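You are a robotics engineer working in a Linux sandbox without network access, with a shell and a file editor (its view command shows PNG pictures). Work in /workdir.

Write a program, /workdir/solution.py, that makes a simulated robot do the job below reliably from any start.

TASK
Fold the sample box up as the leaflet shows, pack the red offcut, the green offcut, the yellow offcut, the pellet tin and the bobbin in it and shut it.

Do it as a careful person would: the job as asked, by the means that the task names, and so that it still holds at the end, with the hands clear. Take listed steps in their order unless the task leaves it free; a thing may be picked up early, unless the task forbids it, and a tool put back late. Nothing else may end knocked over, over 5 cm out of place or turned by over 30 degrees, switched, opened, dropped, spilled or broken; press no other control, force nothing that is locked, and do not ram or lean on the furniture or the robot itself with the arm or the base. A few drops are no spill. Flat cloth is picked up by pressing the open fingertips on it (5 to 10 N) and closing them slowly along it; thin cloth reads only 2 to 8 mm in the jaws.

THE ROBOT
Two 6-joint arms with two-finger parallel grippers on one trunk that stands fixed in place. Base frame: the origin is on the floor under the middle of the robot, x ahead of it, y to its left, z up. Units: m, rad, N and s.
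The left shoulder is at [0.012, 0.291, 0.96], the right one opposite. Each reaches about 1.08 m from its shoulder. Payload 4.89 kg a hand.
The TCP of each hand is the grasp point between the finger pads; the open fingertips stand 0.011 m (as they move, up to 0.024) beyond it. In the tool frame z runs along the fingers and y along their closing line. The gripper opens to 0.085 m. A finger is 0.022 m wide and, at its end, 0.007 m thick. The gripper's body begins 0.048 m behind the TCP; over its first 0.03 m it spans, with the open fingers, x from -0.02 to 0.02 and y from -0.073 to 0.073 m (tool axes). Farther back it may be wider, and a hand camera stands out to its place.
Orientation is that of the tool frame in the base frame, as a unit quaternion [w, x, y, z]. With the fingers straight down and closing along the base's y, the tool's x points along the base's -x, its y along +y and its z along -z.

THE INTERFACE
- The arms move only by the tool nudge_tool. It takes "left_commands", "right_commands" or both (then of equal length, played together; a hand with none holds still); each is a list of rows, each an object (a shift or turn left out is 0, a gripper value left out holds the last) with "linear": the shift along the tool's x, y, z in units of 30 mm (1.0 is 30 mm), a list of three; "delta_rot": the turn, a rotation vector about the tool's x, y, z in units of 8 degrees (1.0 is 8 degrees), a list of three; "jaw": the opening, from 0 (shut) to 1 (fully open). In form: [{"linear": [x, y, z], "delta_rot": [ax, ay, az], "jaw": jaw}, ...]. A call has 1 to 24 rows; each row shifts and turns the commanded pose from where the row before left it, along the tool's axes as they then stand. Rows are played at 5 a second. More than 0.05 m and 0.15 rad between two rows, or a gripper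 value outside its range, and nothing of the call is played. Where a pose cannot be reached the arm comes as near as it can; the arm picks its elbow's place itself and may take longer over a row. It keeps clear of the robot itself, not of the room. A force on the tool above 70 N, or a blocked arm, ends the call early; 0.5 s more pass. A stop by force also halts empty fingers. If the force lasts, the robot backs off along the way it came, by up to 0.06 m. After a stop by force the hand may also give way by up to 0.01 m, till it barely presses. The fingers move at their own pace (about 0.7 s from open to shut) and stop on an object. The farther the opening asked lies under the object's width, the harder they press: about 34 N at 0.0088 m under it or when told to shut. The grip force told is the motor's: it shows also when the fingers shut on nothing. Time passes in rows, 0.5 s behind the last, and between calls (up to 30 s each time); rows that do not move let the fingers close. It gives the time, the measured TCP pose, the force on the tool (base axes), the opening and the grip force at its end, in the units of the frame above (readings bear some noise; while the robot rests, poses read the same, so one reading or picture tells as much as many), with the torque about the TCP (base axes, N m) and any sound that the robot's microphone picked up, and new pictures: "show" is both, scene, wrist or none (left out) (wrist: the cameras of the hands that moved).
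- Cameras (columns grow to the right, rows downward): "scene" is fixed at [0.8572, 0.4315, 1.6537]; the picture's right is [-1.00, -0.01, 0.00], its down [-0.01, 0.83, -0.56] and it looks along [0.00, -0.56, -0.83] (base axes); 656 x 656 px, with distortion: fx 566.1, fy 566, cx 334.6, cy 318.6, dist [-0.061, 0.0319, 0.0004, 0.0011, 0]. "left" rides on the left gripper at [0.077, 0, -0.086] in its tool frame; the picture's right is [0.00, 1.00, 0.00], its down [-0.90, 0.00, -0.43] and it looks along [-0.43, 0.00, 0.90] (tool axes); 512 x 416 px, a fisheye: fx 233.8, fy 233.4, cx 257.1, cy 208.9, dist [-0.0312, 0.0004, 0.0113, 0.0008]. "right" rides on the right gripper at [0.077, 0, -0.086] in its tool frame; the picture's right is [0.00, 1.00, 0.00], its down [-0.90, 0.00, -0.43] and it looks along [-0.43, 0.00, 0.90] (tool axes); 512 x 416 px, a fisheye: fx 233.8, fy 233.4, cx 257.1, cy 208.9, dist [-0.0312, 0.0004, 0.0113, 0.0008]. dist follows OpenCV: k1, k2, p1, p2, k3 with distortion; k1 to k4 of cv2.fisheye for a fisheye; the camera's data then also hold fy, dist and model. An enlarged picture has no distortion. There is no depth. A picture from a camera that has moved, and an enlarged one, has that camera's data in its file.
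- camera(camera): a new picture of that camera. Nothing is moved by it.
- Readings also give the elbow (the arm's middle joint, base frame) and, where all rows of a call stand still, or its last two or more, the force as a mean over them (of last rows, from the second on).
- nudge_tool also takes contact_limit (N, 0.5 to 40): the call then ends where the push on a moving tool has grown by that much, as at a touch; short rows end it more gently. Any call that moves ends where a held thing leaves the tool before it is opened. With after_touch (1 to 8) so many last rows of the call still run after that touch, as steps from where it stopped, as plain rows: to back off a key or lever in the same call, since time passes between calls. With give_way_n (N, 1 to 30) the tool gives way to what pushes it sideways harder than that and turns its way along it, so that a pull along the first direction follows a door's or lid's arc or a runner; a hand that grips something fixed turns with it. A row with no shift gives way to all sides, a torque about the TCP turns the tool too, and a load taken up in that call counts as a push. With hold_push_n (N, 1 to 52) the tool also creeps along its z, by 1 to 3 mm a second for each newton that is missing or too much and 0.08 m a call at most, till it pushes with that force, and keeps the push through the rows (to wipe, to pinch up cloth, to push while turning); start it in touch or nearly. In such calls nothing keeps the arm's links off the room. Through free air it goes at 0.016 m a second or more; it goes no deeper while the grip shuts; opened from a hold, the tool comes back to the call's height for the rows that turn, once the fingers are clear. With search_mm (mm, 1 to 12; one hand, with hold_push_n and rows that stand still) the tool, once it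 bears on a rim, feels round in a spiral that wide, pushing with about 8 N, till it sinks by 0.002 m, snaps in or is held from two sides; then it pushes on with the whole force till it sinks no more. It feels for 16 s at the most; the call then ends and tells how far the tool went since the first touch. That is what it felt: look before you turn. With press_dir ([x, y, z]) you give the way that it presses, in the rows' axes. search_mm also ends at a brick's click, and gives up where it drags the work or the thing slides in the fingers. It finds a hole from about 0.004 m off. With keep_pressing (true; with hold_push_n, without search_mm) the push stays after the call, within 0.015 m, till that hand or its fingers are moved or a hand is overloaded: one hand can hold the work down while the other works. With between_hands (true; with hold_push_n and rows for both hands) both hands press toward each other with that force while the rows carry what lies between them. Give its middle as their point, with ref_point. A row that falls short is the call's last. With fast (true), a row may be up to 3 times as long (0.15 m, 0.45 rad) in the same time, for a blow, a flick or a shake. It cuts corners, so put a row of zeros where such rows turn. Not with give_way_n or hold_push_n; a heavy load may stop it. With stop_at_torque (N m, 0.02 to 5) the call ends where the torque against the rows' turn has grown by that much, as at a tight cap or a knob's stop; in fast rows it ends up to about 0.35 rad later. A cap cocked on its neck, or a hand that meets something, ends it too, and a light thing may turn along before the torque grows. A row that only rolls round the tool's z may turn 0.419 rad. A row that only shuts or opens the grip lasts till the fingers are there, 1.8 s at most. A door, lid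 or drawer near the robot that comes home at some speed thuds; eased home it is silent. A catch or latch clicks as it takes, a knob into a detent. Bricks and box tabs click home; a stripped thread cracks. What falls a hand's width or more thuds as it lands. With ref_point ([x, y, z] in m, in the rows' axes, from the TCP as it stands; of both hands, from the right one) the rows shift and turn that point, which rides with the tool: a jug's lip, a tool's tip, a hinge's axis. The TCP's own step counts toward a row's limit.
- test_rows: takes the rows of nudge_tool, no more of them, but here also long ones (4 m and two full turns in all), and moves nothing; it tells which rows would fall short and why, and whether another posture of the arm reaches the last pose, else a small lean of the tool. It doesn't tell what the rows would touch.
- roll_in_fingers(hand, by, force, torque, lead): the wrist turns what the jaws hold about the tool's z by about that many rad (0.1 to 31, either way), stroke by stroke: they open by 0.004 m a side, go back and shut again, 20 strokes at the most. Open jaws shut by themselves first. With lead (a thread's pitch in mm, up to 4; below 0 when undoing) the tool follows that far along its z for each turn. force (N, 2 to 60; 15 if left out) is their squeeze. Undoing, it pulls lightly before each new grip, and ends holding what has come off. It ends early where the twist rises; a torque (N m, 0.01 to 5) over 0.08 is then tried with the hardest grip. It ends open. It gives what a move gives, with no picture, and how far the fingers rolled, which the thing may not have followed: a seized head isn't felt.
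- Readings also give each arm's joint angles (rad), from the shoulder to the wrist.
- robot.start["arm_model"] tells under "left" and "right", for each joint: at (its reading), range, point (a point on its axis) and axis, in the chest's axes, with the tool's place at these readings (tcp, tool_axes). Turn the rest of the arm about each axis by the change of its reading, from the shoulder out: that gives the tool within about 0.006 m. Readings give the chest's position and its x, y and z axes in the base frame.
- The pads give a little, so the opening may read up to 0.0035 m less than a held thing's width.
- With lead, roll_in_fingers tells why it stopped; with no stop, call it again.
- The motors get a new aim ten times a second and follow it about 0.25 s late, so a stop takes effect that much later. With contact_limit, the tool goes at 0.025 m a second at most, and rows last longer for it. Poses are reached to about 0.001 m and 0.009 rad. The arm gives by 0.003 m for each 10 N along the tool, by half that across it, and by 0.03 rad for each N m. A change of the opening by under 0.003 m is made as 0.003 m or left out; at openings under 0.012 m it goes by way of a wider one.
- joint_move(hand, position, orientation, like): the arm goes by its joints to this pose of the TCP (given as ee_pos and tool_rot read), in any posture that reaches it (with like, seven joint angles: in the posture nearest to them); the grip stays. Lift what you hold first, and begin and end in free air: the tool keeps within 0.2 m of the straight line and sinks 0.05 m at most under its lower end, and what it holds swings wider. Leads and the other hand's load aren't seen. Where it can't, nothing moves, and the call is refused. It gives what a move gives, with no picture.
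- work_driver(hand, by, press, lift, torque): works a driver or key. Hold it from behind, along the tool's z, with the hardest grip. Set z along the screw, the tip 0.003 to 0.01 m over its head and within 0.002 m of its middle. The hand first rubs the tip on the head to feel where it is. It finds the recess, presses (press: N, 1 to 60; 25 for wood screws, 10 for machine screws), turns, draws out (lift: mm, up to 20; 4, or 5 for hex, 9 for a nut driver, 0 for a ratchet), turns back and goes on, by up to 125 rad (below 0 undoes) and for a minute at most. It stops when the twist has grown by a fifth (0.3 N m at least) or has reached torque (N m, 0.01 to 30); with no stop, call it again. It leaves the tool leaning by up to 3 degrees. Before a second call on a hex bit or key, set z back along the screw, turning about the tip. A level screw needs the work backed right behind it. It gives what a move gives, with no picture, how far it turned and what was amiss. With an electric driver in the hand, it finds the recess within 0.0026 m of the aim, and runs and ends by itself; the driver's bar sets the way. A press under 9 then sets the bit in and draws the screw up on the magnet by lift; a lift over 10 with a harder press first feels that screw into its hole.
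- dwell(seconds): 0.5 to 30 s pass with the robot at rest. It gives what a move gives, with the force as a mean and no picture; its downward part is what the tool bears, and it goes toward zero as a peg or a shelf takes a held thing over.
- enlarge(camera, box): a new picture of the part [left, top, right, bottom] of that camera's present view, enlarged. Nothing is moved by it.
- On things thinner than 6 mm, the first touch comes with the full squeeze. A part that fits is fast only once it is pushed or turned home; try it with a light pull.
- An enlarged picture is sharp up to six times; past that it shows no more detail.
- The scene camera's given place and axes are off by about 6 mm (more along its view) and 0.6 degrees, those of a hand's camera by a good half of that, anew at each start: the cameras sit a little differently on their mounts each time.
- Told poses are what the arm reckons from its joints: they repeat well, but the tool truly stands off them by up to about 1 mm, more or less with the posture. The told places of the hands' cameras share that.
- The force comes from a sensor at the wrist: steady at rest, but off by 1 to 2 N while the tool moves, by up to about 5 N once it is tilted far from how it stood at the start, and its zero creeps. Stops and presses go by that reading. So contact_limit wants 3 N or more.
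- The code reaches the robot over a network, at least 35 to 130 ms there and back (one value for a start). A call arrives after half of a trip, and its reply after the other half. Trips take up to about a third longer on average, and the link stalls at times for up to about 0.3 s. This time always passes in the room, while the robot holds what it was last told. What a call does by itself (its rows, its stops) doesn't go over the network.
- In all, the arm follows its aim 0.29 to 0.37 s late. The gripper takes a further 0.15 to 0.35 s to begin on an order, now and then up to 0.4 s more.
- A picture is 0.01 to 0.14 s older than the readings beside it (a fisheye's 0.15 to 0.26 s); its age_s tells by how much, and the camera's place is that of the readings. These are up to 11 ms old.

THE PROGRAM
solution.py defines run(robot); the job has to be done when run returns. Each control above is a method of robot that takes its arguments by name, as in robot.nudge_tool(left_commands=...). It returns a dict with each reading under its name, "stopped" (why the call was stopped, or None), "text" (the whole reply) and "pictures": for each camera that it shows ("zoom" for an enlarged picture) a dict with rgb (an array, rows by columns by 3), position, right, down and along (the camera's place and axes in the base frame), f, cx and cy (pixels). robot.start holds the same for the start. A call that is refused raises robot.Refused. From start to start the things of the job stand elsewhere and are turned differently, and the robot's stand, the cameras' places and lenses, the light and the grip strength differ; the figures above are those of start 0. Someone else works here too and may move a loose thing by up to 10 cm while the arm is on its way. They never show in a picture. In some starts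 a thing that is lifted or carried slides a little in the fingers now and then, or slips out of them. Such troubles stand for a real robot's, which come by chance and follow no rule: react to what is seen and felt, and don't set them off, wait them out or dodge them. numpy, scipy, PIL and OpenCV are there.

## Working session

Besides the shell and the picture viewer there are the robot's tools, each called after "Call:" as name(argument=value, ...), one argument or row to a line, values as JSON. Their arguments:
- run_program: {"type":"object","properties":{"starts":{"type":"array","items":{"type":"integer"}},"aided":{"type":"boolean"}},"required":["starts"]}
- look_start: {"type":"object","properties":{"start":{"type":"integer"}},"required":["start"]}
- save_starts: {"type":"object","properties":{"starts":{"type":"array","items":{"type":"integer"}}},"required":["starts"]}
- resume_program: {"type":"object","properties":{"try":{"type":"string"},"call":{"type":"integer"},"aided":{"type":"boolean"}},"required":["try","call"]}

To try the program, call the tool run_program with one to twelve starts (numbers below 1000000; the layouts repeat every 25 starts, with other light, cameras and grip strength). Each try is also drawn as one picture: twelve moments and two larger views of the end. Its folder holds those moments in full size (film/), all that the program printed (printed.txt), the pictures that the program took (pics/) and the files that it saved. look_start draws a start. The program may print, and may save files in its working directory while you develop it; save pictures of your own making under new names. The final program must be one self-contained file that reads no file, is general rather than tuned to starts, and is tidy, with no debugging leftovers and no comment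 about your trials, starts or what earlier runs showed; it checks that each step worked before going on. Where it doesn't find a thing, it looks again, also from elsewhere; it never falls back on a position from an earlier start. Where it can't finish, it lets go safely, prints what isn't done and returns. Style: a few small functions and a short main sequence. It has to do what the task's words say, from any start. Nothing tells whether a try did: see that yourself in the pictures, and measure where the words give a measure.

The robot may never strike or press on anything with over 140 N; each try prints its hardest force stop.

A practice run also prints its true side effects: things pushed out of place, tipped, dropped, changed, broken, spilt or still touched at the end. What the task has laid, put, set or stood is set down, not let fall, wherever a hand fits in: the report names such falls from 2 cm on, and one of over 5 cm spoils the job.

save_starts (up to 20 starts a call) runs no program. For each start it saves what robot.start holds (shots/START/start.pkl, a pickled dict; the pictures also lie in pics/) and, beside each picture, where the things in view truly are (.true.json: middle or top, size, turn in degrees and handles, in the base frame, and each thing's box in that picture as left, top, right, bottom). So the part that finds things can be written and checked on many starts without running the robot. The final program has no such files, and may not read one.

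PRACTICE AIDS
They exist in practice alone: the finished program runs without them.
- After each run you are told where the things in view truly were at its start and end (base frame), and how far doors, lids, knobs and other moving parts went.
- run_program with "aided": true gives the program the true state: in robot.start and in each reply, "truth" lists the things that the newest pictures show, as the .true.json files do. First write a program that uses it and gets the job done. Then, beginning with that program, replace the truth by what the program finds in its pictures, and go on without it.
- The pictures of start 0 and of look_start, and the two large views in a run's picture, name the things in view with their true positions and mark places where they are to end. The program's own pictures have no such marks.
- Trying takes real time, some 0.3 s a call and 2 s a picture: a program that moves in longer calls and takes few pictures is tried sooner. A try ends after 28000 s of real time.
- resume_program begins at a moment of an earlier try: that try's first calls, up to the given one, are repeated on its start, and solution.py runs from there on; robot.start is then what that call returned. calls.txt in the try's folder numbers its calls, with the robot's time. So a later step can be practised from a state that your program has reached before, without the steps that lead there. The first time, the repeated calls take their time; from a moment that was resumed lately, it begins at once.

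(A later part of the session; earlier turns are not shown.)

```bash
cd /workdir && cat src/f*.py src/g*.py src/h*.py; cat dev/build.py
```

```text
# ---------------------------------------------------------------- packing

class Grasp:
    """A way to hold a thing: the jaws close square to the heading, the hand leans along it and rolls round it."""

    def __init__(self, thing, heading, lean, roll, gap):
        self.thing, self.heading, self.lean, self.roll, self.opening = thing, heading, lean, roll, thing.width + gap
        self.axes = turn(Z, heading) @ turn(X, roll) @ turn(Y, -lean) @ upright(-X)
        spare = thing.height / 2 - 1.5 - abs(self.axes[2, :2]) @ (11, self.opening / 2 + 7)
        self.depth = min(7 if thing.lying else 4, spare / -self.axes[2, 2])

    def at(self, foot, width, back=0, axes=None):
        """Waypoint for holding the thing when it stands at 'foot', or so far back from there."""
        axes = self.axes if axes is None else axes
        return foot + Z * self.thing.height / 2 + axes[:, 2] * (self.depth - tip_length(self.thing.width) - back), axes, width

    def clearance(self, job, points, radii):
        """The least gap between the hand, taken as a few balls, and these balls, the table or the leaflet."""
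        half, tip = self.opening / 2, tip_length(self.opening)
        balls = vec((0, 0, -90, 42), (0, 0, -150, 45), (77, 0, -86, 24), *[
            (x, sign * y, tip - z, radius) for sign in (-1, 1) for x, y, z, radius in (
                (-7, half + 4, 5, 5), (7, half + 4, 5, 5), (0, half + 7, 28, 11), (0, half / 2 + 33, 64, 19))])
        middles = self.at(self.thing.foot, 0)[0] + balls[:, :3] @ self.axes.T
        gaps = np.minimum((np.linalg.norm(middles[:, None] - points, axis=2) - radii).min(1), BENCH.lookup(job.leaflet, middles))
        return min((gaps - balls[:, 3]).min(), middles[2, 2] - balls[2, 3] - job.box.table)


def choose_grasp(job, hand, thing):
    """The most upright grasp that the arm reaches and that keeps the hand clear of everything else."""
    others = [(point + Z * other.height / 2, other.width / 2) for other in job.things if other is not thing
              for point in other.spine()]
    points, radii = map(np.array, zip(*others, *[(point, 2) for point in job.box.rim()]))
    if thing.lying:
        turns = [(thing.yaw + half + skew, skew) for half in (0, 180) for skew in (0, -20, 20, -40, 40)]
    else:
        turns = [(job.box.pose[2] + heading, 0) for heading in range(0, 360, 15)]
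    options = []
    for (heading, skew), lean, roll, gap in product(
            turns, range(-56, 57, 8), (0, -9, 9, -18, 18) if thing.lying else (0,), (20, 10)):
        grasp = Grasp(thing, heading, lean, roll, gap + 0.8 * abs(skew))
        if grasp.depth > 1.5 and hand.arm.radius(thing.foot - 260 * grasp.axes[:, 2]) < REACH + 42:
            options.append((abs(lean) + 0.7 * abs(roll) + 2 * abs(skew) + 0.05 * abs(wrist_yaw(grasp.axes)) - 0.8 * gap
                            + 5 * max(10 - grasp.clearance(job, points, radii), 0), grasp))
    for _, grasp in sorted(options, key=lambda option: option[0]):
        if all(hand.arm.reaches(*grasp.at(thing.foot + 6 * X, 0, back)[:2]) for back in (0, 90)):
            return grasp
    raise Unfinished(f'the {thing.name} is out of reach')


def carrier(job, thing):
    return min(job.hands, key=lambda hand: hand.arm.radius(thing.foot) + 60 * (hand is job.left))


def in_box(job, point):
    return max(abs(job.box.to_local(point)[:2]) - (88, 78)) < 0


def locate(job, hand, thing):
    """Measure the thing from where the hand is. Returns whether it was seen."""
    ground = job.box.table + CARD * in_box(job, thing.foot)
    score, foot, yaw = find_thing(hand.view(job.box.table), thing, Grid(thing.foot[:2], (150, 150), 2), ground)
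    if score > SEEN:
        thing.foot, thing.yaw = foot, yaw
    return score > SEEN


def approach(job, thing, wanted):
    """Bring a hand over the thing, following it if it has been moved. Returns the hand and its grasp."""
    for _ in range(4):
        hand, expected = wanted or carrier(job, thing), thing.foot
        job.stand_aside(hand.partner)
        job.go(hand, choose_grasp(job, hand, thing).at(thing.foot, OPEN, back=90))
        if not locate(job, hand, thing):
            job.survey([thing])
        elif np.linalg.norm(thing.foot - expected) < 20:
            return hand, choose_grasp(job, hand, thing)
    raise Trouble(f'the {thing.name} is not where it was seen')


def holds(hand, thing):
    return abs(hand.opening() - thing.width) < 4


def pick(job, thing, hand=None):
    hand, grasp = approach(job, thing, hand)
    job.go(hand, grasp.at(thing.foot, grasp.opening, back=50))
    hand.descend(grasp.at(thing.foot, grasp.opening))
    hand.grip(0)
    if not holds(hand, thing):
        hand.grip(max(grasp.opening, hand.opening() + 8))
        raise Trouble(f'the {thing.name} is not in the fingers')
    hand.load, thing.packed = grasp, False
    hand.move((hand.aim[0] + 25 * unit(Z - grasp.axes[:, 2]), *hand.aim[1:]), step=12)
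    return hand


def set_down(job, hand, foot, axes):
    """Lower the held thing until it stands, let go and draw back."""
    grasp, thing = hand.load, hand.load.thing
    job.go(hand, grasp.at(foot + 36 * Z, 0, axes=axes))
    if not holds(hand, thing):
        raise Trouble(f'the {thing.name} has slipped out')
    hand.move(grasp.at(foot - 2 * Z, 0, axes=axes), step=4, contact_limit=4)
    if hand.pose()[0][2] > grasp.at(foot + 12 * Z, 0, axes=axes)[0][2]:
        raise Trouble(f'the {thing.name} meets something on its way down')
    hand.load, thing.foot, thing.yaw = None, foot, wrist_yaw(axes)
    hand.grip(thing.width + 9)
    hand.move(grasp.at(foot + 30 * Z, thing.width + 9, back=20, axes=axes), step=15)


def put_back(job, hand):
    """Return a held thing to a free place; if it has been dropped, it will be looked for."""
    grasp = hand.load
    if holds(hand, grasp.thing):
        set_down(job, hand, free_spot(job, hand, grasp.thing, job.box), grasp.axes)
    hand.load = None


def free_spot(job, hand, thing, goal):
    """The nearest place on the bare table that is in easy reach and clear of the box, also once that is at its goal."""
    spots, size = BENCH.points(job.box.table), 55 if thing.lying else 30
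    others = np.vstack([other.spine() for other in job.things if other is not thing])
    room = np.min([job.free + 10, gap_to(goal, spots) - 15, gap_to(job.box, spots),
                   np.linalg.norm(spots[:, :, None] - others, axis=3).min(2) - 25], axis=0)
    cost = (np.linalg.norm(spots - thing.foot, axis=2) + 50 * np.maximum(size + 20 - room, 0)
            + 20 * np.maximum(abs(hand.arm.radius(spots) - 700) - (REACH - 723), 0))
    return vec(*BENCH.peak(-cost)[1], job.box.table)


def put_aside(job, thing, goal, hand=None):
    hand = pick(job, thing, hand)
    set_down(job, hand, free_spot(job, hand, thing, goal), hand.load.axes)


def pass_to_front(job, thing):
    """Hand a thing on by way of the floor of the blank, so that later it need not be carried over the raised lid."""
    hand = pick(job, thing)
    set_down(job, hand, job.box.to_base((-30, -50, CARD)), hand.load.axes)
    put_aside(job, thing, job.box, job.right)


def well_packed(job, thing):
    """Whether the thing lies near its place, clear of the strips along the walls where wings and flap come down."""
    spine = job.box.to_local(thing.spine())[:, :2]
    inside = (spine.min(0) - thing.width / 2 > (-83, -63)).all() and (spine.max(0) + thing.width / 2 < (82, 72)).all()
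    return inside and np.linalg.norm(job.box.to_local(thing.foot) - thing.slot) < 12


def inspect(job, newest):
    """Measure the box from above, and see which things lie in their places."""
    job.stand_aside(job.left)
    job.look_from(job.right, (), -X, [(0, 0, 130), (-30, -30, 200), (-100, -30, 300)])
    for thing in job.things:
        if (thing.packed or thing is newest) and in_box(job, thing.foot):
            thing.packed = locate(job, job.right, thing) and well_packed(job, thing)


def pack(job, thing):
    """Set a thing in its place in the box. One that only a slanting hand reaches is first brought nearer."""
    inspect(job, None)
    hand = pick(job, thing)
    if abs(hand.load.lean) > 10:
        put_back(job, hand)
        hand = pick(job, thing)
    set_down(job, hand, job.box.to_base(thing.slot), job.box.axes @ turn(Y, -hand.load.lean) @ upright(-X))
    inspect(job, thing)
    if not thing.packed:
        raise Trouble(f'the {thing.name} does not lie in its place')


def pack_things(job):
    for thing in job.things * 2:
        if not thing.packed:
            attempt(job, f'packing the {thing.name}', pack, thing, tries=6)
    for thing in job.things:
        if not thing.packed:
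            raise Unfinished(f'the {thing.name} does not stay in its place')


# ---------------------------------------------------------------- shutting

def lid_gap(job):
    """Measure from above by how many degrees the lid stands open."""
    job.stand_aside(job.right)
    job.look_from(job.left, ['back wall', 'lid'], -X, [(50, 20, 260), (20, -30, 300), (-30, 60, 340)])
    return 180 - job.box.angles['back wall'] - min(job.box.angles['lid'], 94)


def backing(job, slope, y=82, z=44):
    """The left fingers: one behind the top of the back wall, the other holding the lid at this slope."""
    return job.box.aim((0, y, z), turn(X, -slope - 5) @ upright(-X), OPEN, OPEN / 2)


def fronting(job, y, z, lean=12):
    """The shut right fingers, coming from the front, with their leading corner at (y, z)."""
    axes = turn(X, lean) @ upright(-Y)
    return job.box.aim(vec(0, y, z) + 11 * axes[:, 0], axes)


def swing_lid(job):
    """Push the lid over with one open finger until the other stands behind the back wall; the right hand is a stop."""
    def behind_lid(angle, out, off):
        tip = PANELS['back wall'].hinge + turn(X, angle) @ vec(0, 49 + out, -CARD / 2 - off)
        return job.box.aim(tip, turn(X, -30) @ upright(-X), OPEN, -OPEN / 2 - 7)

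    hand = job.left
    job.go(hand, behind_lid(32, 164, 29))
    job.go(job.right, fronting(job, -105, 40, 30))
    job.right.descend(fronting(job, -85, 24, 30))
    hand.move(*[behind_lid(a, 137, np.interp(a, (30, 60, 90), (10, 0, -3))) for a in range(32, 94, 4)],
              backing(job, 50, 125, 36), step=16)
    if hand.move(*[backing(job, slope) for slope in range(50, 24, -5)], step=5, contact_limit=16):
        raise Trouble('the lid jams')
    job.box = job.box.changed(angles={'back wall': 90, 'lid': 65})
    job.right.move(fronting(job, -135, 50, 30), step=25)


def tuck_flap(job):
    """Bend the flap in with the right fingers while the left ones lower the lid, until it is behind the front wall."""
    hand = job.right
    hand.move(*[job.box.aim((0, -125, 125), upright(-Y), OPEN)] * 3)
    if not job.recognise(hand.view(job.box.table)):
        raise Trouble('the box is not seen well')
    hand.move(*[fronting(job, -105, 120)] * 4)
    hand.move_with_partner([(fronting(job, y, z), backing(job, 25)) for y, z in (
        (-97, 114), (-90, 108), (-86, 104), (-83, 100), (-80, 96), (-76, 92), (-73, 89), (-69, 87), (-65, 86), (-65, 86))])
    hand.move_with_partner([(fronting(job, np.interp(slope, (8, 14), (-70, -65)), np.interp(slope, (12, 25), (59, 86))),
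                             backing(job, slope)) for slope in range(25, 7, -1)])
    hand.move(fronting(job, -82, 62), fronting(job, -120, 110), step=10)


def shut(job):
    lid_gap(job)
    swing_lid(job)
    tuck_flap(job)
    job.left.move(*[backing(job, slope, 80.5) for slope in range(8, -5, -1)], contact_limit=12)
    pressed = job.box.to_local(job.left.tip())[2]
    job.left.rise(100)
    job.box = job.box.changed(angles={'back wall': 89, 'lid': 91})
    if lid_gap(job) > 12 or pressed > 52.5:
        raise Trouble('the lid does not stay shut')


def shut_box(job):
    attempt(job, 'shutting the lid', shut)


# ---------------------------------------------------------------- the job

def run(robot):
    job = Job(robot)
    stages = {'folding the box': fold_box, 'packing the things': pack_things, 'shutting the box': shut_box}
    try:
        for name in list(stages):
            stages[name](job)
            del stages[name]
        print('The box is folded, packed and shut.')
    except Unfinished as reason:
        print(f'Stopped, as {reason}. Not done: {", ".join(stages)}.')
    finally:
        with suppress(Unfinished):
            attempt(job, 'clearing the hands', Job.recover)
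"""build.py final | build.py [key=value ...] [from=RUN:STEP] [extra=file]"""
import sys,glob,pickle,zlib,base64
src=''.join(open(f).read() for f in sorted(glob.glob('/workdir/src/*.py')))
if sys.argv[1:]==['final']: open('/workdir/solution.py','w').write(src); print('final',src.count('\n'),'lines'); sys.exit()
DEV={}; extra=''
for a in sys.argv[1:]:
    k,v=a.split('=')
    if k=='from':
      DEV['state']=[]
      for w in v.split(','):
        r,sn,st=w.split(":"); d=glob.glob(f"/workdir/runs/{int(r):03d}_start{sn}")[0]; f=glob.glob(f'{d}/**/state{int(st):02d}.pkl',recursive=True)[0]
        raw=open(f,'rb').read(); DEV['state'].append((int(st),base64.b64encode(zlib.compress(raw)).decode()))
        S=pickle.load(open('/workdir/shots/0/start.pkl','rb')); DEV['start']={k:S[k] for k in('arm_model','chest position','chest axes')}
        print('resume',d.split('/')[-1],'call',pickle.loads(raw)['call'])
    elif k=='extra': extra=open('/workdir/dev/'+v).read()
    else: DEV[k]=eval(v)
open('/workdir/solution.py','w').write(src+'\n'+extra+f'\nDEV={DEV!r}\n'+open('/workdir/dev/harness.py').read())
compile(open('/workdir/solution.py').read(),'s','exec')
```

```bash
cd /workdir && cat dev/harness.py; cat dev/lg.sh dev/step.sh; tail -3 solution.py | cut -c1-200; grep -n "^DEV=" solution.py | cut -c1-200
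```

```text
# ======================= DEV HARNESS
import pickle, base64, zlib, time, traceback
import builtins,io
LOG=[]
def print(*a):
    f=io.StringIO(); builtins.print(*a,file=f); t=f.getvalue(); LOG.append(t); open('log.txt','w').write(''.join(LOG))
    if not t.startswith((' ','==')): builtins.print(t[:600],end='')
np.set_printoptions(suppress=True, precision=1, linewidth=200)
PIV={'left side':(-91.3,0),'right side':(91.3,0),'front wall':(0,-81.5),'back wall':(0,81.5),'lid':(0,130.5),'lid flap':(0,283.5),'left lid wing':(-86.8,207.2),'right lid wing':(86.8,207.2),'wall top':(0,-130.4),'inner wall':(0,-137.5)}
def true_pose(truth):
    T={t['name'].replace('sample box','').strip():t for t in truth}
    if '' not in T: return None
    b=T['']; a=[(0,0)]; w=[b['centre'][:2]]
    for n,v in PIV.items():
        if n in T and abs(T[n]['pivot'][2]-0.7415)<0.0011: a.append(v); w.append(T[n]['pivot'][:2])
    a=np.array(a)/1000; w=np.array(w); za=(a-a.mean(0))@[1,1j]; zw=(w-w.mean(0))@[1,1j]
    num=np.sum(zw*np.conj(za))+0.004*np.exp(1j*np.radians(b['yaw'])); yaw=np.angle(num)
    c=w.mean(0)@[1,1j]-(a.mean(0)@[1,1j])*np.exp(1j*yaw)
    return vec(1000*c.real,1000*c.imag,np.degrees(yaw))
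def myname(n):
    n=n.replace('sample box ','').replace('left','near').replace('right','far').replace('lid wing','wing').replace('lid flap','flap'); return n
def short(n): return ''.join(w[0] for w in n.split()) if ' ' in n else n
class Proxy:
    def __init__(s,robot): s._r=robot; s.start=robot.start; s.Refused=robot.Refused; s.n=DEV.get('call',0); s.truth=None; s.t=robot.start.get('time',0); s.log=[]; s.trace=[]
    def __getattr__(s,k):
        f=getattr(s._r,k)
        def g(**kw):
            r=f(**kw); s.n+=1; s.t=r.get('time',s.t)
            if k=='camera': s.truth=r.get('truth'); s.log.append((s.n,kw['camera'],s.truth))
            if k=='nudge_tool':
                s.trace.append((s.n,{a:v for a,v in kw.items() if not a.endswith('commands')},[(a[0],len(v)) for a,v in kw.items() if a.endswith('commands')],{a:v for a,v in r.items() if a not in('pictures','text','truth')},JOB.box.pose,JOB.box.table,[h.aim for h in JOB.hands]))
                for h in ('left','right'):
                    if h+'_commands' in kw and DEV.get('verbose'):
                        print(f'    [{s.n}] {h[0]} {len(kw[h+"_commands"])}r tip',JOB.box.to_local(read_pose(r,h)[0]+read_pose(r,h)[1][:,2]*tip_length(1000*r[h+'_grip_width'])),'w %.1f'%(1000*r[h+'_grip_width']),'F',np.array(r[h+'_ft_force'])@JOB.box.axes)
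                if r['stopped']: print(f'    [{s.n}] stop:',r['stopped'][:90].replace('the force on the tool changed by as much as was asked','touch'))
                for l in r['text'].splitlines():
                    if any(w in l for w in ('heard','short by')): print(f'    [{s.n}] >>',l[:160])
            return r
        return g
def angles_true(truth): return {myname(t['name']):t['now'] for t in truth or [] if 'now' in t}
_rec=Job.recognise
def rec(self,view,creases=(),**kw):
    t0=time.process_time(); ok=_rec(self,view,creases,**kw); P=self.left.robot
    cam=[h.name for h in self.hands if h.last_view is view]; tr=[l for l in P.log if [l[1]]==cam][-1]
    tp=true_pose(tr[2]) if tr[2] else None; ta=angles_true(tr[2])
    print(f'  [{tr[0]}] look {cam[0][0]}',ok,self.box.pose,'err',None if tp is None else self.box.pose-tp,'mis %.3f'%view.misfit(self.box),LASTFIT,
          ' '.join(f"{short(n)}={a:.0f}"+(f"/{ta[n]:.0f}" if n in ta else '') for n,a in self.box.angles.items() if n in creases or (n not in self.firm and (a or abs(ta.get(n,0))>3))),'%.1fs'%(time.process_time()-t0))
    VIEWS.append((tr[0],cam[0],view.mount.copy(),view.tint,self.box.pose,self.box.table,self.box.angles,creases,tr[2]))
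    return ok
Job.recognise=rec; VIEWS=[]; LASTFIT=None
_fit=fit_box
def fit_box(*a,**k):
    global LASTFIT
    r=_fit(*a,**k); LASTFIT=(int(r[1]),round(float(r[2]),2)); return r
_find=find_thing
def find_thing(view,thing,grid,ground,*a):
    r=_find(view,thing,grid,ground,*a); P=JOB.left.robot
    T=[t for l in P.log[-2:] for t in l[2] or [] if t['name']==thing.name]
    print('   ',thing.name,'%.2f'%r[0],r[1],'%.0f'%r[2],*(['err',r[1][:2]-1000*np.array(T[-1]['centre'][:2]),'%.0f'%((r[2]-T[-1]['yaw']+90)%180-90) if thing.lying else ''] if T and r[1] is not None else []))
    return r
_cg=choose_grasp
def choose_grasp(job,hand,thing):
    t0=time.process_time(); g=_cg(job,hand,thing); print('    grasp',hand.name,'head %.0f lean %d roll %d open %.0f depth %.1f'%(g.heading,g.lean,g.roll,g.opening,g.depth),'%.1fs'%(time.process_time()-t0)); return g
class Done(BaseException): pass
_attempt=attempt; STEP=0; DEPTH=0
def snapshot(job):
    def hs(h): return {k:v for k,v in vars(h).items() if k not in('robot','arm','reply','last_view','load','partner')}|{'arm':vars(h.arm),'reply':{k:v for k,v in h.reply.items() if k not in('pictures','truth')}}
    return {'hands':[hs(h) for h in job.hands],'box':(job.box.pose,job.box.table,job.box.angles),'things':[vars(t) for t in job.things],
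            'rest':{k:(v.astype(np.float16) if isinstance(v,np.ndarray) and v.size>1000 else v) for k,v in vars(job).items() if k not in('left','right','hands','box','things')},'call':job.left.robot.n}
def restore(job,S):
    for h,d in zip(job.hands,S['hands']):
        vars(h.arm).update(d.pop('arm')); vars(h).update(d)
    job.box=Box(*S['box']); S['rest']['firm'].discard('floor')
    for t,d in zip(job.things,S['things']): vars(t).update({k:v for k,v in d.items() if k!='slot'})
    vars(job).update({k:(v.astype(np.float32) if isinstance(v,np.ndarray) and v.size>1000 else v) for k,v in S['rest'].items()})
def attempt(job,what,action,*a,**k):
    global STEP,DEPTH,JOB
    if DEPTH: return _attempt(job,what,action,*a,**k)
    JOB=job; STEP+=1
    if STEP==1 and 'state' in DEV: restore(job,STATE)
    if 'first' in DEV:
        if what!=STATE.get('what','shutting the lid'): return
        STEP=DEV.pop('first')
    P=job.left.robot
    pickle.dump(snapshot(job)|{'what':what},open(f'state{STEP:02d}.pkl','wb'))
    if STEP>DEV.get('last',99): raise Done
    print(f'== step {STEP} {what} call {P.n} t={P.t:.0f} wall={time.time()-T0:.0f}')
    DEPTH=1
    try: return _attempt(job,what,action,*a,**({'tries':DEV['tries']} if 'tries' in DEV and 'packing' not in what else k))
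    finally: DEPTH=0
_run=run
def run(robot):
    global STATE,T0
    T0=time.time(); P=Proxy(robot)
    if 'state' in DEV:
        DEV['first'],STATE=min([(k,pickle.loads(zlib.decompress(base64.b64decode(b)))) for k,b in DEV['state']],key=lambda e:min(sum(np.linalg.norm(np.array(h['reply'][n+'_ee_pos'])-robot.start[n+'_ee_pos']) for n in('left','right')) for h in e[1]['hands']))
        P.start={**STATE['hands'][0]['reply'],**DEV['start'],**{k:v for k,v in robot.start.items() if k!='arm_model'}}; P.n=STATE['call']
    try: _run(P)
    except Done: pass
    except Exception: print(traceback.format_exc()[-600:])
    finally:
        pickle.dump({'views':VIEWS,'log':P.log,'trace':P.trace},open('views.pkl','wb'))
        pickle.dump(snapshot(JOB),open('state_end.pkl','wb'))
        print('end step %d t=%.0f wall=%.0f'%(STEP,P.t,time.time()-T0)); print(' mounts',*[h.mount for h in JOB.hands],'table %.1f'%JOB.box.table,'edge',JOB.edge)
def dbg(hand,tag='',cams=None):
    T={}
    for c in cams or (hand.name,): T.update(angles_true(hand.robot.camera(camera=c).get('truth')))
    print('  dbg',tag,JOB.box.to_local(hand.tip()),'w%.1f g%.0f'%(hand.opening(),hand.reply[hand.name+'_grip_force']),'F',hand.force()@JOB.box.axes,' '.join(f'{short(n)}={a:.0f}' for n,a in sorted(T.items()) if abs(a)>1.5 and n not in JOB.firm and short(n) not in DEV.get("hide",())),"dY %.1f"%(JOB.box.to_local(vec(*true_pose(hand.robot.truth)[:2],0))[1] if hand.robot.truth and true_pose(hand.robot.truth) is not None else 99))
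def zoom(pt,half):
    P=JOB.left.robot
    if not hasattr(zoom,'c'): zoom.c=P.camera(camera='scene')['pictures']['scene']
    c=zoom.c; q=JOB.box.to_base(pt)/1000-c['position']; z=q@c['along']; u=c['cx']+c['f']*(q@c['right'])/z; v=c['cy']+c['f']*(q@c['down'])/z; r=half/1000*c['f']/z
    P.enlarge(camera='scene',box=[int(max(0,u-r)),int(max(0,v-r)),int(min(655,u+r)),int(min(655,v+r))])
# lg.sh RUN START [from-step-regex]
sed -n "/${3:-step}/,\$p" /workdir/runs/$(printf %03d $1)_start$2/log.txt | grep -v "touch; the\|mounts" | sed 's/ [0-9.]*s$//; s/\[ */[/g; s/  */ /g; s/ wall=.*//; s/ True / /' | cut -c1-${4:-190}
# step.sh RUN START STEP [width]
sh /workdir/dev/lg.sh $1 $2 "== step $3 " ${4:-190} | sed "/== step $(($3+1)) /,\$d"
    if not hasattr(zoom,'c'): zoom.c=P.camera(camera='scene')['pictures']['scene']
    c=zoom.c; q=JOB.box.to_base(pt)/1000-c['position']; z=q@c['along']; u=c['cx']+c['f']*(q@c['right'])/z; v=c['cy']+c['f']*(q@c['down'])/z; r=half/1000*c['f']/z
    P.enlarge(camera='scene',box=[int(max(0,u-r)),int(max(0,v-r)),int(min(655,u+r)),int(min(655,v+r))])
1407:DEV={'last': 3}
```

Call:
run_program(
  starts=[12,17,16,50,13,37],
  aided=true,
)

```text
start 12: the program ran to its end; ended at 177 s after 85 calls; force stops 0; side effects: lot box is still touched; picture: runs/083_start12/film.png
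truly, at the start (base frame, m): sample box middle [0.747, -0.209, 0.741], turned -23.0 degrees; red offcut middle [0.653, -0.49, 0.752], turned -80.0 degrees; sample box inside top [0.748, -0.207, 0.743], turned -23.0 degrees; green offcut middle [0.934, -0.315, 0.752], turned 66.0 degrees; yellow offcut middle [0.796, -0.511, 0.752], turned 157.0 degrees; pellet tin middle [0.904, -0.478, 0.755], turned 21.0 degrees; bobbin middle [0.751, 0.311, 0.755], turned -46.0 degrees; sample box inner wall middle [0.685, -0.358, 0.741], turned to 0.0 degrees (shut 90.0, open 0.0); sample box left back ear middle [0.681, -0.067, 0.741], turned to 0.0 degrees (shut 90.0, open 0.0); sample box wall top middle [0.695, -0.333, 0.741], turned to -0.0 degrees (shut 90.0, open 0.0); sample box left lid wing middle [0.731, 0.026, 0.741], turned to 0.0 degrees (shut 90.0, open 0.0); sample box front wall middle [0.706, -0.307, 0.741], turned to -0.0 degrees (shut 90.0, open 0.0); sample box left side middle [0.64, -0.164, 0.741], turned to 0.0 degrees (shut 90.0, open 0.0); sample box left front ear middle [0.599, -0.263, 0.741], turned to -0.0 degrees (shut 90.0, open 0.0); sample box right front ear middle [0.813, -0.353, 0.741], turned to -0.0 degrees (shut 90.0, open 0.0); sample box back wall middle [0.788, -0.111, 0.741], turned to -0.0 degrees (shut 90.0, open 0.0)
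truly, at the end (base frame, m): sample box middle [0.693, -0.082, 0.741], turned 0.0 degrees; red offcut middle [0.653, -0.49, 0.752], turned -80.0 degrees; sample box inside top [0.693, -0.08, 0.743], turned 0.0 degrees; green offcut middle [0.934, -0.315, 0.752], turned 66.0 degrees; pellet tin middle [0.904, -0.478, 0.755], turned 21.0 degrees; bobbin middle [0.795, -0.427, 0.755], turned -45.0 degrees; sample box back wall middle [0.693, 0.024, 0.742], turned to 0.4 degrees (shut 90.0, open 0.0); sample box left side middle [0.597, -0.082, 0.766], turned to 78.6 degrees (shut 90.0, open 0.0); sample box left back ear middle [0.596, 0.024, 0.765], turned to -0.8 degrees (shut 90.0, open 0.0); sample box right side middle [0.809, -0.082, 0.742], turned to 0.3 degrees (shut 90.0, open 0.0); sample box right back ear middle [0.809, 0.024, 0.742], turned to 0.3 degrees (shut 90.0, open 0.0); sample box lid middle [0.693, 0.125, 0.742], turned to -0.4 degrees (shut 90.0, open 0.0); sample box front wall middle [0.693, -0.188, 0.742], turned to 0.2 degrees (shut 90.0, open 0.0); sample box left front ear middle [0.597, -0.19, 0.765], turned to -0.8 degrees (shut 90.0, open 0.0); sample box wall top middle [0.694, -0.216, 0.742], turned to 0.0 degrees (shut 90.0, open 0.0); sample box inner wall middle [0.694, -0.244, 0.742], turned to 0.0 degrees (shut 90.0, open 0.0)
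truly, parts that move: sample box inner wall turns from 90 (shut) to 0 (open) degrees: 0 at the start, 0 to 0 on the way, 0 at the end; sample box left back ear turns from 90 (shut) to 0 (open) degrees: 0 at the start, -6.7 to 0.3 on the way, -0.8 at the end; sample box wall top turns from 90 (shut) to 0 (open) degrees: -0 at the start, -0 to -0 on the way, 0 at the end; sample box left lid wing turns from 90 (shut) to 0 (open) degrees: 0 at the start, 0 to 0.2 on the way, 0.2 at the end; sample box front wall turns from 90 (shut) to 0 (open) degrees: -0 at the start, -0 to 0.4 on the way, 0.2 at the end; sample box left side turns from 90 (shut) to 0 (open) degrees: 0 at the start, 0 to 137.8 on the way, 78.6 at the end; sample box left front ear turns from 90 (shut) to 0 (open) degrees: -0 at the start, -6.7 to -0 on the way, -0.8 at the end; sample box right front ear turns from 90 (shut) to 0 (open) degrees: -0 at the start, -0 to 0.1 on the way, 0.1 at the end
end step 5 t=177 wall=280

start 17: the program ran to its end; ended at 248 s after 117 calls; force stops 0; side effects: lot box is still touched; picture: runs/083_start17/film.png
truly, at the start (base frame, m): sample box middle [0.762, 0.223, 0.741], turned 33.0 degrees; red offcut middle [0.944, -0.149, 0.752], turned -35.0 degrees; sample box inside top [0.761, 0.224, 0.743], turned 33.0 degrees; green offcut middle [0.697, -0.012, 0.752], turned -47.0 degrees; yellow offcut middle [0.916, -0.028, 0.752], turned -12.0 degrees; pellet tin middle [0.818, -0.034, 0.755], turned 91.0 degrees; bobbin middle [0.848, 0.663, 0.755], turned -40.0 degrees; sample box lid middle [0.649, 0.397, 0.741], turned to -0.0 degrees (shut 90.0, open 0.0); sample box right lid wing middle [0.736, 0.457, 0.741], turned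 to 0.0 degrees (shut 90.0, open 0.0); sample box back wall middle [0.704, 0.312, 0.741], turned to -0.0 degrees (shut 90.0, open 0.0); sample box lid flap middle [0.597, 0.477, 0.741], turned to 0.0 degrees (shut 90.0, open 0.0); sample box right back ear middle [0.802, 0.375, 0.741], turned to 0.0 degrees (shut 90.0, open 0.0); sample box left lid wing middle [0.559, 0.342, 0.741], turned to 0.0 degrees (shut 90.0, open 0.0); sample box left back ear middle [0.607, 0.248, 0.741], turned to 0.0 degrees (shut 90.0, open 0.0); sample box right side middle [0.859, 0.286, 0.741], turned to 0.0 degrees (shut 90.0, open 0.0); sample box left side middle [0.665, 0.159, 0.741], turned to 0.0 degrees (shut 90.0, open 0.0)
truly, at the end (base frame, m): sample box middle [0.704, 0.082, 0.741], turned 1.0 degrees; red offcut middle [0.944, -0.149, 0.752], turned -35.0 degrees; sample box inside top [0.704, 0.084, 0.743], turned 1.0 degrees; green offcut middle [0.697, -0.2, 0.752], turned -47.0 degrees; yellow offcut middle [0.915, -0.039, 0.752], turned 2.0 degrees; pellet tin middle [0.827, -0.144, 0.755], turned 91.0 degrees; sample box front wall middle [0.707, -0.024, 0.742], turned to 0.1 degrees (shut 90.0, open 0.0); sample box wall top middle [0.708, -0.052, 0.742], turned to -0.0 degrees (shut 90.0, open 0.0); sample box left side middle [0.608, 0.079, 0.766], turned to 78.1 degrees (shut 90.0, open 0.0); sample box left front ear middle [0.61, -0.028, 0.765], turned to -1.0 degrees (shut 90.0, open 0.0); sample box inner wall middle [0.708, -0.08, 0.742], turned to -0.0 degrees (shut 90.0, open 0.0); sample box right side middle [0.821, 0.085, 0.742], turned to 0.2 degrees (shut 90.0, open 0.0); sample box right front ear middle [0.823, -0.023, 0.742], turned to 0.0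 degrees (shut 90.0, open 0.0); sample box back wall middle [0.702, 0.188, 0.741], turned to 0.1 degrees (shut 90.0, open 0.0); sample box left back ear middle [0.605, 0.185, 0.765], turned to -1.0 degrees (shut 90.0, open 0.0); sample box right back ear middle [0.818, 0.19, 0.742], turned to 0.2 degrees (shut 90.0, open 0.0)
truly, parts that move: sample box lid turns from 90 (shut) to 0 (open) degrees: -0 at the start, -0.1 to -0 on the way, -0.1 at the end; sample box right lid wing turns from 90 (shut) to 0 (open) degrees: 0 at the start, 0 to 0.1 on the way, 0.1 at the end; sample box back wall turns from 90 (shut) to 0 (open) degrees: -0 at the start, -0 to 0.1 on the way, 0.1 at the end; sample box lid flap turns from 90 (shut) to 0 (open) degrees: 0 at the start, 0 to 0.2 on the way, 0.2 at the end; sample box right back ear turns from 90 (shut) to 0 (open) degrees: 0 at the start, 0 to 0.2 on the way, 0.2 at the end; sample box left lid wing turns from 90 (shut) to 0 (open) degrees: 0 at the start, 0 to 0.7 on the way, 0.7 at the end; sample box left back ear turns from 90 (shut) to 0 (open) degrees: 0 at the start, -4.4 to 0.2 on the way, -1 at the end; sample box right side turns from 90 (shut) to 0 (open) degrees: 0 at the start, 0 to 0.2 on the way, 0.2 at the end
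end step 5 t=248 wall=379

start 16: the program ran to its end; ended at 163 s after 78 calls; force stops 0; side effects: lot box is still touched; picture: runs/083_start16/film.png
truly, at the start (base frame, m): sample box middle [0.709, -0.141, 0.741], turned -6.0 degrees; red offcut middle [0.837, -0.331, 0.752], turned 8.0 degrees; sample box inside top [0.709, -0.14, 0.743], turned -6.0 degrees; green offcut middle [0.727, -0.418, 0.752], turned 85.0 degrees; yellow offcut middle [1.048, -0.189, 0.752], turned 84.0 degrees; pellet tin middle [0.946, -0.252, 0.755], turned -2.0 degrees; bobbin middle [0.693, 0.316, 0.755], turned 144.0 degrees; sample box left lid wing middle [0.624, 0.078, 0.741], turned to 0.0 degrees (shut 90.0, open 0.0); sample box lid flap middle [0.738, 0.161, 0.741], turned to 0.0 degrees (shut 90.0, open 0.0); sample box inner wall middle [0.694, -0.302, 0.741], turned to 0.0 degrees (shut 90.0, open 0.0); sample box lid middle [0.729, 0.065, 0.741], turned to 0.0 degrees (shut 90.0, open 0.0); sample box wall top middle [0.696, -0.275, 0.741], turned to -0.0 degrees (shut 90.0, open 0.0); sample box front wall middle [0.699, -0.247, 0.741], turned to -0.0 degrees (shut 90.0, open 0.0); sample box left front ear middle [0.583, -0.237, 0.741], turned to -0.0 degrees (shut 90.0, open 0.0); sample box left back ear middle [0.604, -0.025, 0.741], turned to 0.0 degrees (shut 90.0, open 0.0); sample box back wall middle [0.719, -0.036, 0.741], turned to -0.0 degrees (shut 90.0, open 0.0)
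truly, at the end (base frame, m): sample box middle [0.725, -0.1, 0.741], turned 5.0 degrees; red offcut middle [0.837, -0.331, 0.752], turned 8.0 degrees; sample box inside top [0.725, -0.098, 0.743], turned 5.0 degrees; green offcut middle [0.727, -0.418, 0.752], turned 85.0 degrees; yellow offcut middle [1.048, -0.189, 0.752], turned 84.0 degrees; pellet tin middle [0.946, -0.252, 0.755], turned -2.0 degrees; bobbin middle [0.657, -0.364, 0.755], turned 144.0 degrees; sample box back wall middle [0.716, 0.006, 0.742], turned to 0.4 degrees (shut 90.0, open 0.0); sample box left side middle [0.629, -0.108, 0.766], turned to 78.2 degrees (shut 90.0, open 0.0); sample box left back ear middle [0.62, -0.003, 0.765], turned to -1.0 degrees (shut 90.0, open 0.0); sample box right side middle [0.841, -0.09, 0.742], turned to 0.2 degrees (shut 90.0, open 0.0); sample box right back ear middle [0.832, 0.015, 0.742], turned to 0.2 degrees (shut 90.0, open 0.0); sample box lid middle [0.708, 0.106, 0.742], turned to -0.4 degrees (shut 90.0, open 0.0); sample box front wall middle [0.734, -0.206, 0.742], turned to 0.1 degrees (shut 90.0, open 0.0); sample box left front ear middle [0.638, -0.215, 0.765], turned to -0.9 degrees (shut 90.0, open 0.0); sample box wall top middle [0.737, -0.234, 0.742], turned to -0.0 degrees (shut 90.0, open 0.0)
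truly, parts that move: sample box left lid wing turns from 90 (shut) to 0 (open) degrees: 0 at the start, 0 to 0.4 on the way, 0.4 at the end; sample box lid flap turns from 90 (shut) to 0 (open) degrees: 0 at the start, 0 to 0.2 on the way, 0.2 at the end; sample box inner wall turns from 90 (shut) to 0 (open) degrees: 0 at the start, 0 to 0 on the way, -0 at the end; sample box lid turns from 90 (shut) to 0 (open) degrees: 0 at the start, -0.4 to 0 on the way, -0.4 at the end; sample box wall top turns from 90 (shut) to 0 (open) degrees: -0 at the start, -0 to -0 on the way, -0 at the end; sample box front wall turns from 90 (shut) to 0 (open) degrees: -0 at the start, -0 to 0.2 on the way, 0.1 at the end; sample box left front ear turns from 90 (shut) to 0 (open) degrees: -0 at the start, -4.9 to -0 on the way, -0.9 at the end; sample box left back ear turns from 90 (shut) to 0 (open) degrees: 0 at the start, -4.9 to 0.1 on the way, -1 at the end
end step 5 t=163 wall=277

start 50: the program ran to its end; ended at 167 s after 77 calls; force stops 0; side effects: lot box is still touched; picture: runs/083_start50/film.png
truly, at the start (base frame, m): sample box middle [0.822, -0.17, 0.741], turned 11.0 degrees; red offcut middle [0.888, -0.499, 0.752], turned -105.0 degrees; sample box inside top [0.822, -0.168, 0.743], turned 11.0 degrees; green offcut middle [0.738, -0.536, 0.752], turned 127.0 degrees; yellow offcut middle [0.955, -0.389, 0.752], turned -10.0 degrees; pellet tin middle [1.047, -0.397, 0.755], turned 80.0 degrees; bobbin middle [0.948, 0.23, 0.755], turned 84.0 degrees; sample box left lid wing middle [0.677, 0.015, 0.741], turned to 0.0 degrees (shut 90.0, open 0.0); sample box left front ear middle [0.73, -0.298, 0.741], turned to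 -0.0 degrees (shut 90.0, open 0.0); sample box left back ear middle [0.688, -0.089, 0.741], turned to 0.0 degrees (shut 90.0, open 0.0); sample box lid middle [0.781, 0.033, 0.741], turned to -0.0 degrees (shut 90.0, open 0.0); sample box lid flap middle [0.762, 0.128, 0.741], turned to 0.0 degrees (shut 90.0, open 0.0); sample box back wall middle [0.801, -0.066, 0.741], turned to -0.0 degrees (shut 90.0, open 0.0); sample box left side middle [0.708, -0.193, 0.741], turned to 0.0 degrees (shut 90.0, open 0.0); sample box inner wall middle [0.854, -0.328, 0.741], turned to -0.0 degrees (shut 90.0, open 0.0); sample box wall top middle [0.849, -0.301, 0.741], turned to -0.0 degrees (shut 90.0, open 0.0)
truly, at the end (base frame, m): sample box middle [0.763, -0.044, 0.741], turned 2.0 degrees; red offcut middle [0.888, -0.499, 0.752], turned -105.0 degrees; sample box inside top [0.763, -0.042, 0.743], turned 2.0 degrees; green offcut middle [0.738, -0.536, 0.752], turned 127.0 degrees; yellow offcut middle [0.955, -0.389, 0.752], turned -10.0 degrees; pellet tin middle [1.047, -0.397, 0.755], turned 80.0 degrees; bobbin middle [0.729, -0.372, 0.755], turned 85.0 degrees; sample box back wall middle [0.759, 0.062, 0.742], turned to 0.3 degrees (shut 90.0, open 0.0); sample box left side middle [0.666, -0.048, 0.766], turned to 78.2 degrees (shut 90.0, open 0.0); sample box left back ear middle [0.662, 0.058, 0.765], turned to -0.9 degrees (shut 90.0, open 0.0); sample box right side middle [0.879, -0.04, 0.742], turned to 0.3 degrees (shut 90.0, open 0.0); sample box right back ear middle [0.875, 0.066, 0.742], turned to 0.2 degrees (shut 90.0, open 0.0); sample box lid middle [0.755, 0.163, 0.742], turned to -0.3 degrees (shut 90.0, open 0.0); sample box front wall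 middle [0.767, -0.15, 0.742], turned to 0.1 degrees (shut 90.0, open 0.0); sample box left front ear middle [0.67, -0.155, 0.765], turned to -0.9 degrees (shut 90.0, open 0.0); sample box wall top middle [0.768, -0.178, 0.742], turned to 0.0 degrees (shut 90.0, open 0.0)
truly, parts that move: sample box left lid wing turns from 90 (shut) to 0 (open) degrees: 0 at the start, 0 to 0.1 on the way, 0.1 at the end; sample box left front ear turns from 90 (shut) to 0 (open) degrees: -0 at the start, -5 to -0 on the way, -0.9 at the end; sample box left back ear turns from 90 (shut) to 0 (open) degrees: 0 at the start, -5 to 0.1 on the way, -0.9 at the end; sample box lid turns from 90 (shut) to 0 (open) degrees: -0 at the start, -0.3 to -0 on the way, -0.3 at the end; sample box lid flap turns from 90 (shut) to 0 (open) degrees: 0 at the start, 0 to 0.2 on the way, 0.2 at the end; sample box back wall turns from 90 (shut) to 0 (open) degrees: -0 at the start, -0 to 0.3 on the way, 0.3 at the end; sample box left side turns from 90 (shut) to 0 (open) degrees: 0 at the start, 0 to 137 on the way, 78.2 at the end; sample box inner wall turns from 90 (shut) to 0 (open) degrees: -0 at the start, -0 to -0 on the way, 0 at the end
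end step 5 t=167 wall=283

start 13: the program ran to its end; ended at 196 s after 94 calls; force stops 0; side effects: lot box is still touched; picture: runs/083_start13/film.png
truly, at the start (base frame, m): sample box middle [0.825, 0.104, 0.741], turned -15.0 degrees; red offcut middle [0.694, -0.306, 0.752], turned 81.0 degrees; sample box inside top [0.826, 0.105, 0.743], turned -15.0 degrees; green offcut middle [0.808, -0.414, 0.752], turned -102.0 degrees; yellow offcut middle [0.756, -0.18, 0.752], turned 19.0 degrees; pellet tin middle [0.643, -0.139, 0.755], turned -68.0 degrees; bobbin middle [0.677, 0.395, 0.755], turned 34.0 degrees; sample box left side middle [0.713, 0.134, 0.741], turned to 0.0 degrees (shut 90.0, open 0.0); sample box left back ear middle [0.741, 0.236, 0.741], turned to 0.0 degrees (shut 90.0, open 0.0); sample box left front ear middle [0.686, 0.03, 0.741], turned to -0.0 degrees (shut 90.0, open 0.0); sample box left lid wing middle [0.777, 0.334, 0.741], turned to 0.0 degrees (shut 90.0, open 0.0); sample box back wall middle [0.853, 0.206, 0.741], turned to -0.0 degrees (shut 90.0, open 0.0); sample box front wall middle [0.798, 0.001, 0.741], turned to -0.0 degrees (shut 90.0, open 0.0)
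truly, at the end (base frame, m): sample box middle [0.717, 0.09, 0.741], turned -10.0 degrees; red offcut middle [0.694, -0.306, 0.752], turned 81.0 degrees; sample box inside top [0.718, 0.091, 0.743], turned -10.0 degrees; green offcut middle [0.808, -0.414, 0.752], turned -102.0 degrees; yellow offcut middle [0.756, -0.18, 0.752], turned 19.0 degrees; pellet tin middle [0.643, -0.139, 0.755], turned -68.0 degrees; bobbin middle [0.864, -0.135, 0.755], turned 34.0 degrees; sample box front wall middle [0.698, -0.015, 0.742], turned to 0.1 degrees (shut 90.0, open 0.0); sample box wall top middle [0.693, -0.042, 0.742], turned to -0.0 degrees (shut 90.0, open 0.0); sample box left side middle [0.622, 0.107, 0.766], turned to 78.1 degrees (shut 90.0, open 0.0); sample box left front ear middle [0.603, 0.001, 0.765], turned to -0.9 degrees (shut 90.0, open 0.0); sample box inner wall middle [0.689, -0.069, 0.742], turned to -0.0 degrees (shut 90.0, open 0.0); sample box right side middle [0.832, 0.069, 0.742], turned to 0.3 degrees (shut 90.0, open 0.0); sample box right front ear middle [0.812, -0.037, 0.742], turned to 0.2 degrees (shut 90.0, open 0.0); sample box back wall middle [0.736, 0.194, 0.741], turned to 0.1 degrees (shut 90.0, open 0.0); sample box left back ear middle [0.641, 0.211, 0.765], turned to -0.9 degrees (shut 90.0, open 0.0)
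truly, parts that move: sample box left side turns from 90 (shut) to 0 (open) degrees: 0 at the start, 0 to 136.9 on the way, 78.1 at the end; sample box left back ear turns from 90 (shut) to 0 (open) degrees: 0 at the start, -4.8 to 0.1 on the way, -0.9 at the end; sample box left front ear turns from 90 (shut) to 0 (open) degrees: -0 at the start, -4.8 to 0.1 on the way, -0.9 at the end; sample box left lid wing turns from 90 (shut) to 0 (open) degrees: 0 at the start, 0 to 0.4 on the way, 0.4 at the end; sample box back wall turns from 90 (shut) to 0 (open) degrees: -0 at the start, -0 to 0.1 on the way, 0.1 at the end; sample box front wall turns from 90 (shut) to 0 (open) degrees: -0 at the start, -0 to 0.1 on the way, 0.1 at the end; sample box lid turns from 90 (shut) to 0 (open) degrees: 0 at the start, 0 to 0 on the way, -0 at the end; sample box lid flap turns from 90 (shut) to 0 (open) degrees: 0 at the start, 0 to 0.2 on the way, 0.2 at the end
end step 5 t=196 wall=336

start 37: the program ran to its end; ended at 185 s after 84 calls; force stops 0; side effects: lot box is still touched; picture: runs/083_start37/film.png
truly, at the start (base frame, m): sample box middle [0.747, -0.209, 0.741], turned -23.0 degrees; red offcut middle [0.653, -0.49, 0.752], turned -80.0 degrees; sample box inside top [0.748, -0.207, 0.743], turned -23.0 degrees; green offcut middle [0.934, -0.314, 0.752], turned 66.0 degrees; yellow offcut middle [0.797, -0.511, 0.752], turned 157.0 degrees; pellet tin middle [0.904, -0.477, 0.755], turned 21.0 degrees; bobbin middle [0.751, 0.311, 0.755], turned -46.0 degrees; sample box left lid wing middle [0.731, 0.026, 0.741], turned to 0.0 degrees (shut 90.0, open 0.0); sample box left back ear middle [0.681, -0.066, 0.741], turned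 to 0.0 degrees (shut 90.0, open 0.0); sample box lid middle [0.828, -0.018, 0.741], turned to 0.0 degrees (shut 90.0, open 0.0); sample box lid flap middle [0.865, 0.071, 0.741], turned to 0.0 degrees (shut 90.0, open 0.0); sample box back wall middle [0.788, -0.111, 0.741], turned to -0.0 degrees (shut 90.0, open 0.0); sample box left side middle [0.64, -0.164, 0.741], turned to 0.0 degrees (shut 90.0, open 0.0); sample box inner wall middle [0.685, -0.358, 0.741], turned to 0.0 degrees (shut 90.0, open 0.0); sample box wall top middle [0.695, -0.333, 0.741], turned to -0.0 degrees (shut 90.0, open 0.0); sample box front wall middle [0.706, -0.307, 0.741], turned to -0.0 degrees (shut 90.0, open 0.0)
truly, at the end (base frame, m): sample box middle [0.693, -0.081, 0.741], turned 0.0 degrees; red offcut middle [0.653, -0.49, 0.752], turned -80.0 degrees; sample box inside top [0.693, -0.079, 0.743], turned 0.0 degrees; green offcut middle [0.934, -0.314, 0.752], turned 66.0 degrees; yellow offcut middle [0.797, -0.511, 0.752], turned 157.0 degrees; pellet tin middle [0.904, -0.477, 0.755], turned 21.0 degrees; bobbin middle [0.803, -0.424, 0.755], turned -45.0 degrees; sample box back wall middle [0.692, 0.025, 0.742], turned to 0.3 degrees (shut 90.0, open 0.0); sample box left side middle [0.596, -0.082, 0.766], turned to 78.4 degrees (shut 90.0, open 0.0); sample box left back ear middle [0.596, 0.024, 0.765], turned to -1.0 degrees (shut 90.0, open 0.0); sample box right side middle [0.809, -0.081, 0.742], turned to 0.2 degrees (shut 90.0, open 0.0); sample box right back ear middle [0.808, 0.025, 0.742], turned to 0.2 degrees (shut 90.0, open 0.0); sample box lid middle [0.692, 0.126, 0.742], turned to -0.3 degrees (shut 90.0, open 0.0); sample box front wall middle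 [0.693, -0.187, 0.742], turned to 0.1 degrees (shut 90.0, open 0.0); sample box left front ear middle [0.597, -0.189, 0.765], turned to -1.0 degrees (shut 90.0, open 0.0); sample box wall top middle [0.694, -0.215, 0.742], turned to 0.0 degrees (shut 90.0, open 0.0)
truly, parts that move: sample box left lid wing turns from 90 (shut) to 0 (open) degrees: 0 at the start, 0 to 0.6 on the way, 0.6 at the end; sample box left back ear turns from 90 (shut) to 0 (open) degrees: 0 at the start, -5.4 to 0.3 on the way, -1 at the end; sample box lid turns from 90 (shut) to 0 (open) degrees: 0 at the start, -0.3 to 0 on the way, -0.3 at the end; sample box lid flap turns from 90 (shut) to 0 (open) degrees: 0 at the start, 0 to 0.3 on the way, 0.3 at the end; sample box back wall turns from 90 (shut) to 0 (open) degrees: -0 at the start, -0 to 0.3 on the way, 0.3 at the end; sample box left side turns from 90 (shut) to 0 (open) degrees: 0 at the start, 0 to 137.2 on the way, 78.4 at the end; sample box inner wall turns from 90 (shut) to 0 (open) degrees: 0 at the start, 0 to 0 on the way, -0 at the end; sample box wall top turns from 90 (shut) to 0 (open) degrees: -0 at the start, -0 to -0 on the way, 0 at the end
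end step 5 t=185 wall=317
```

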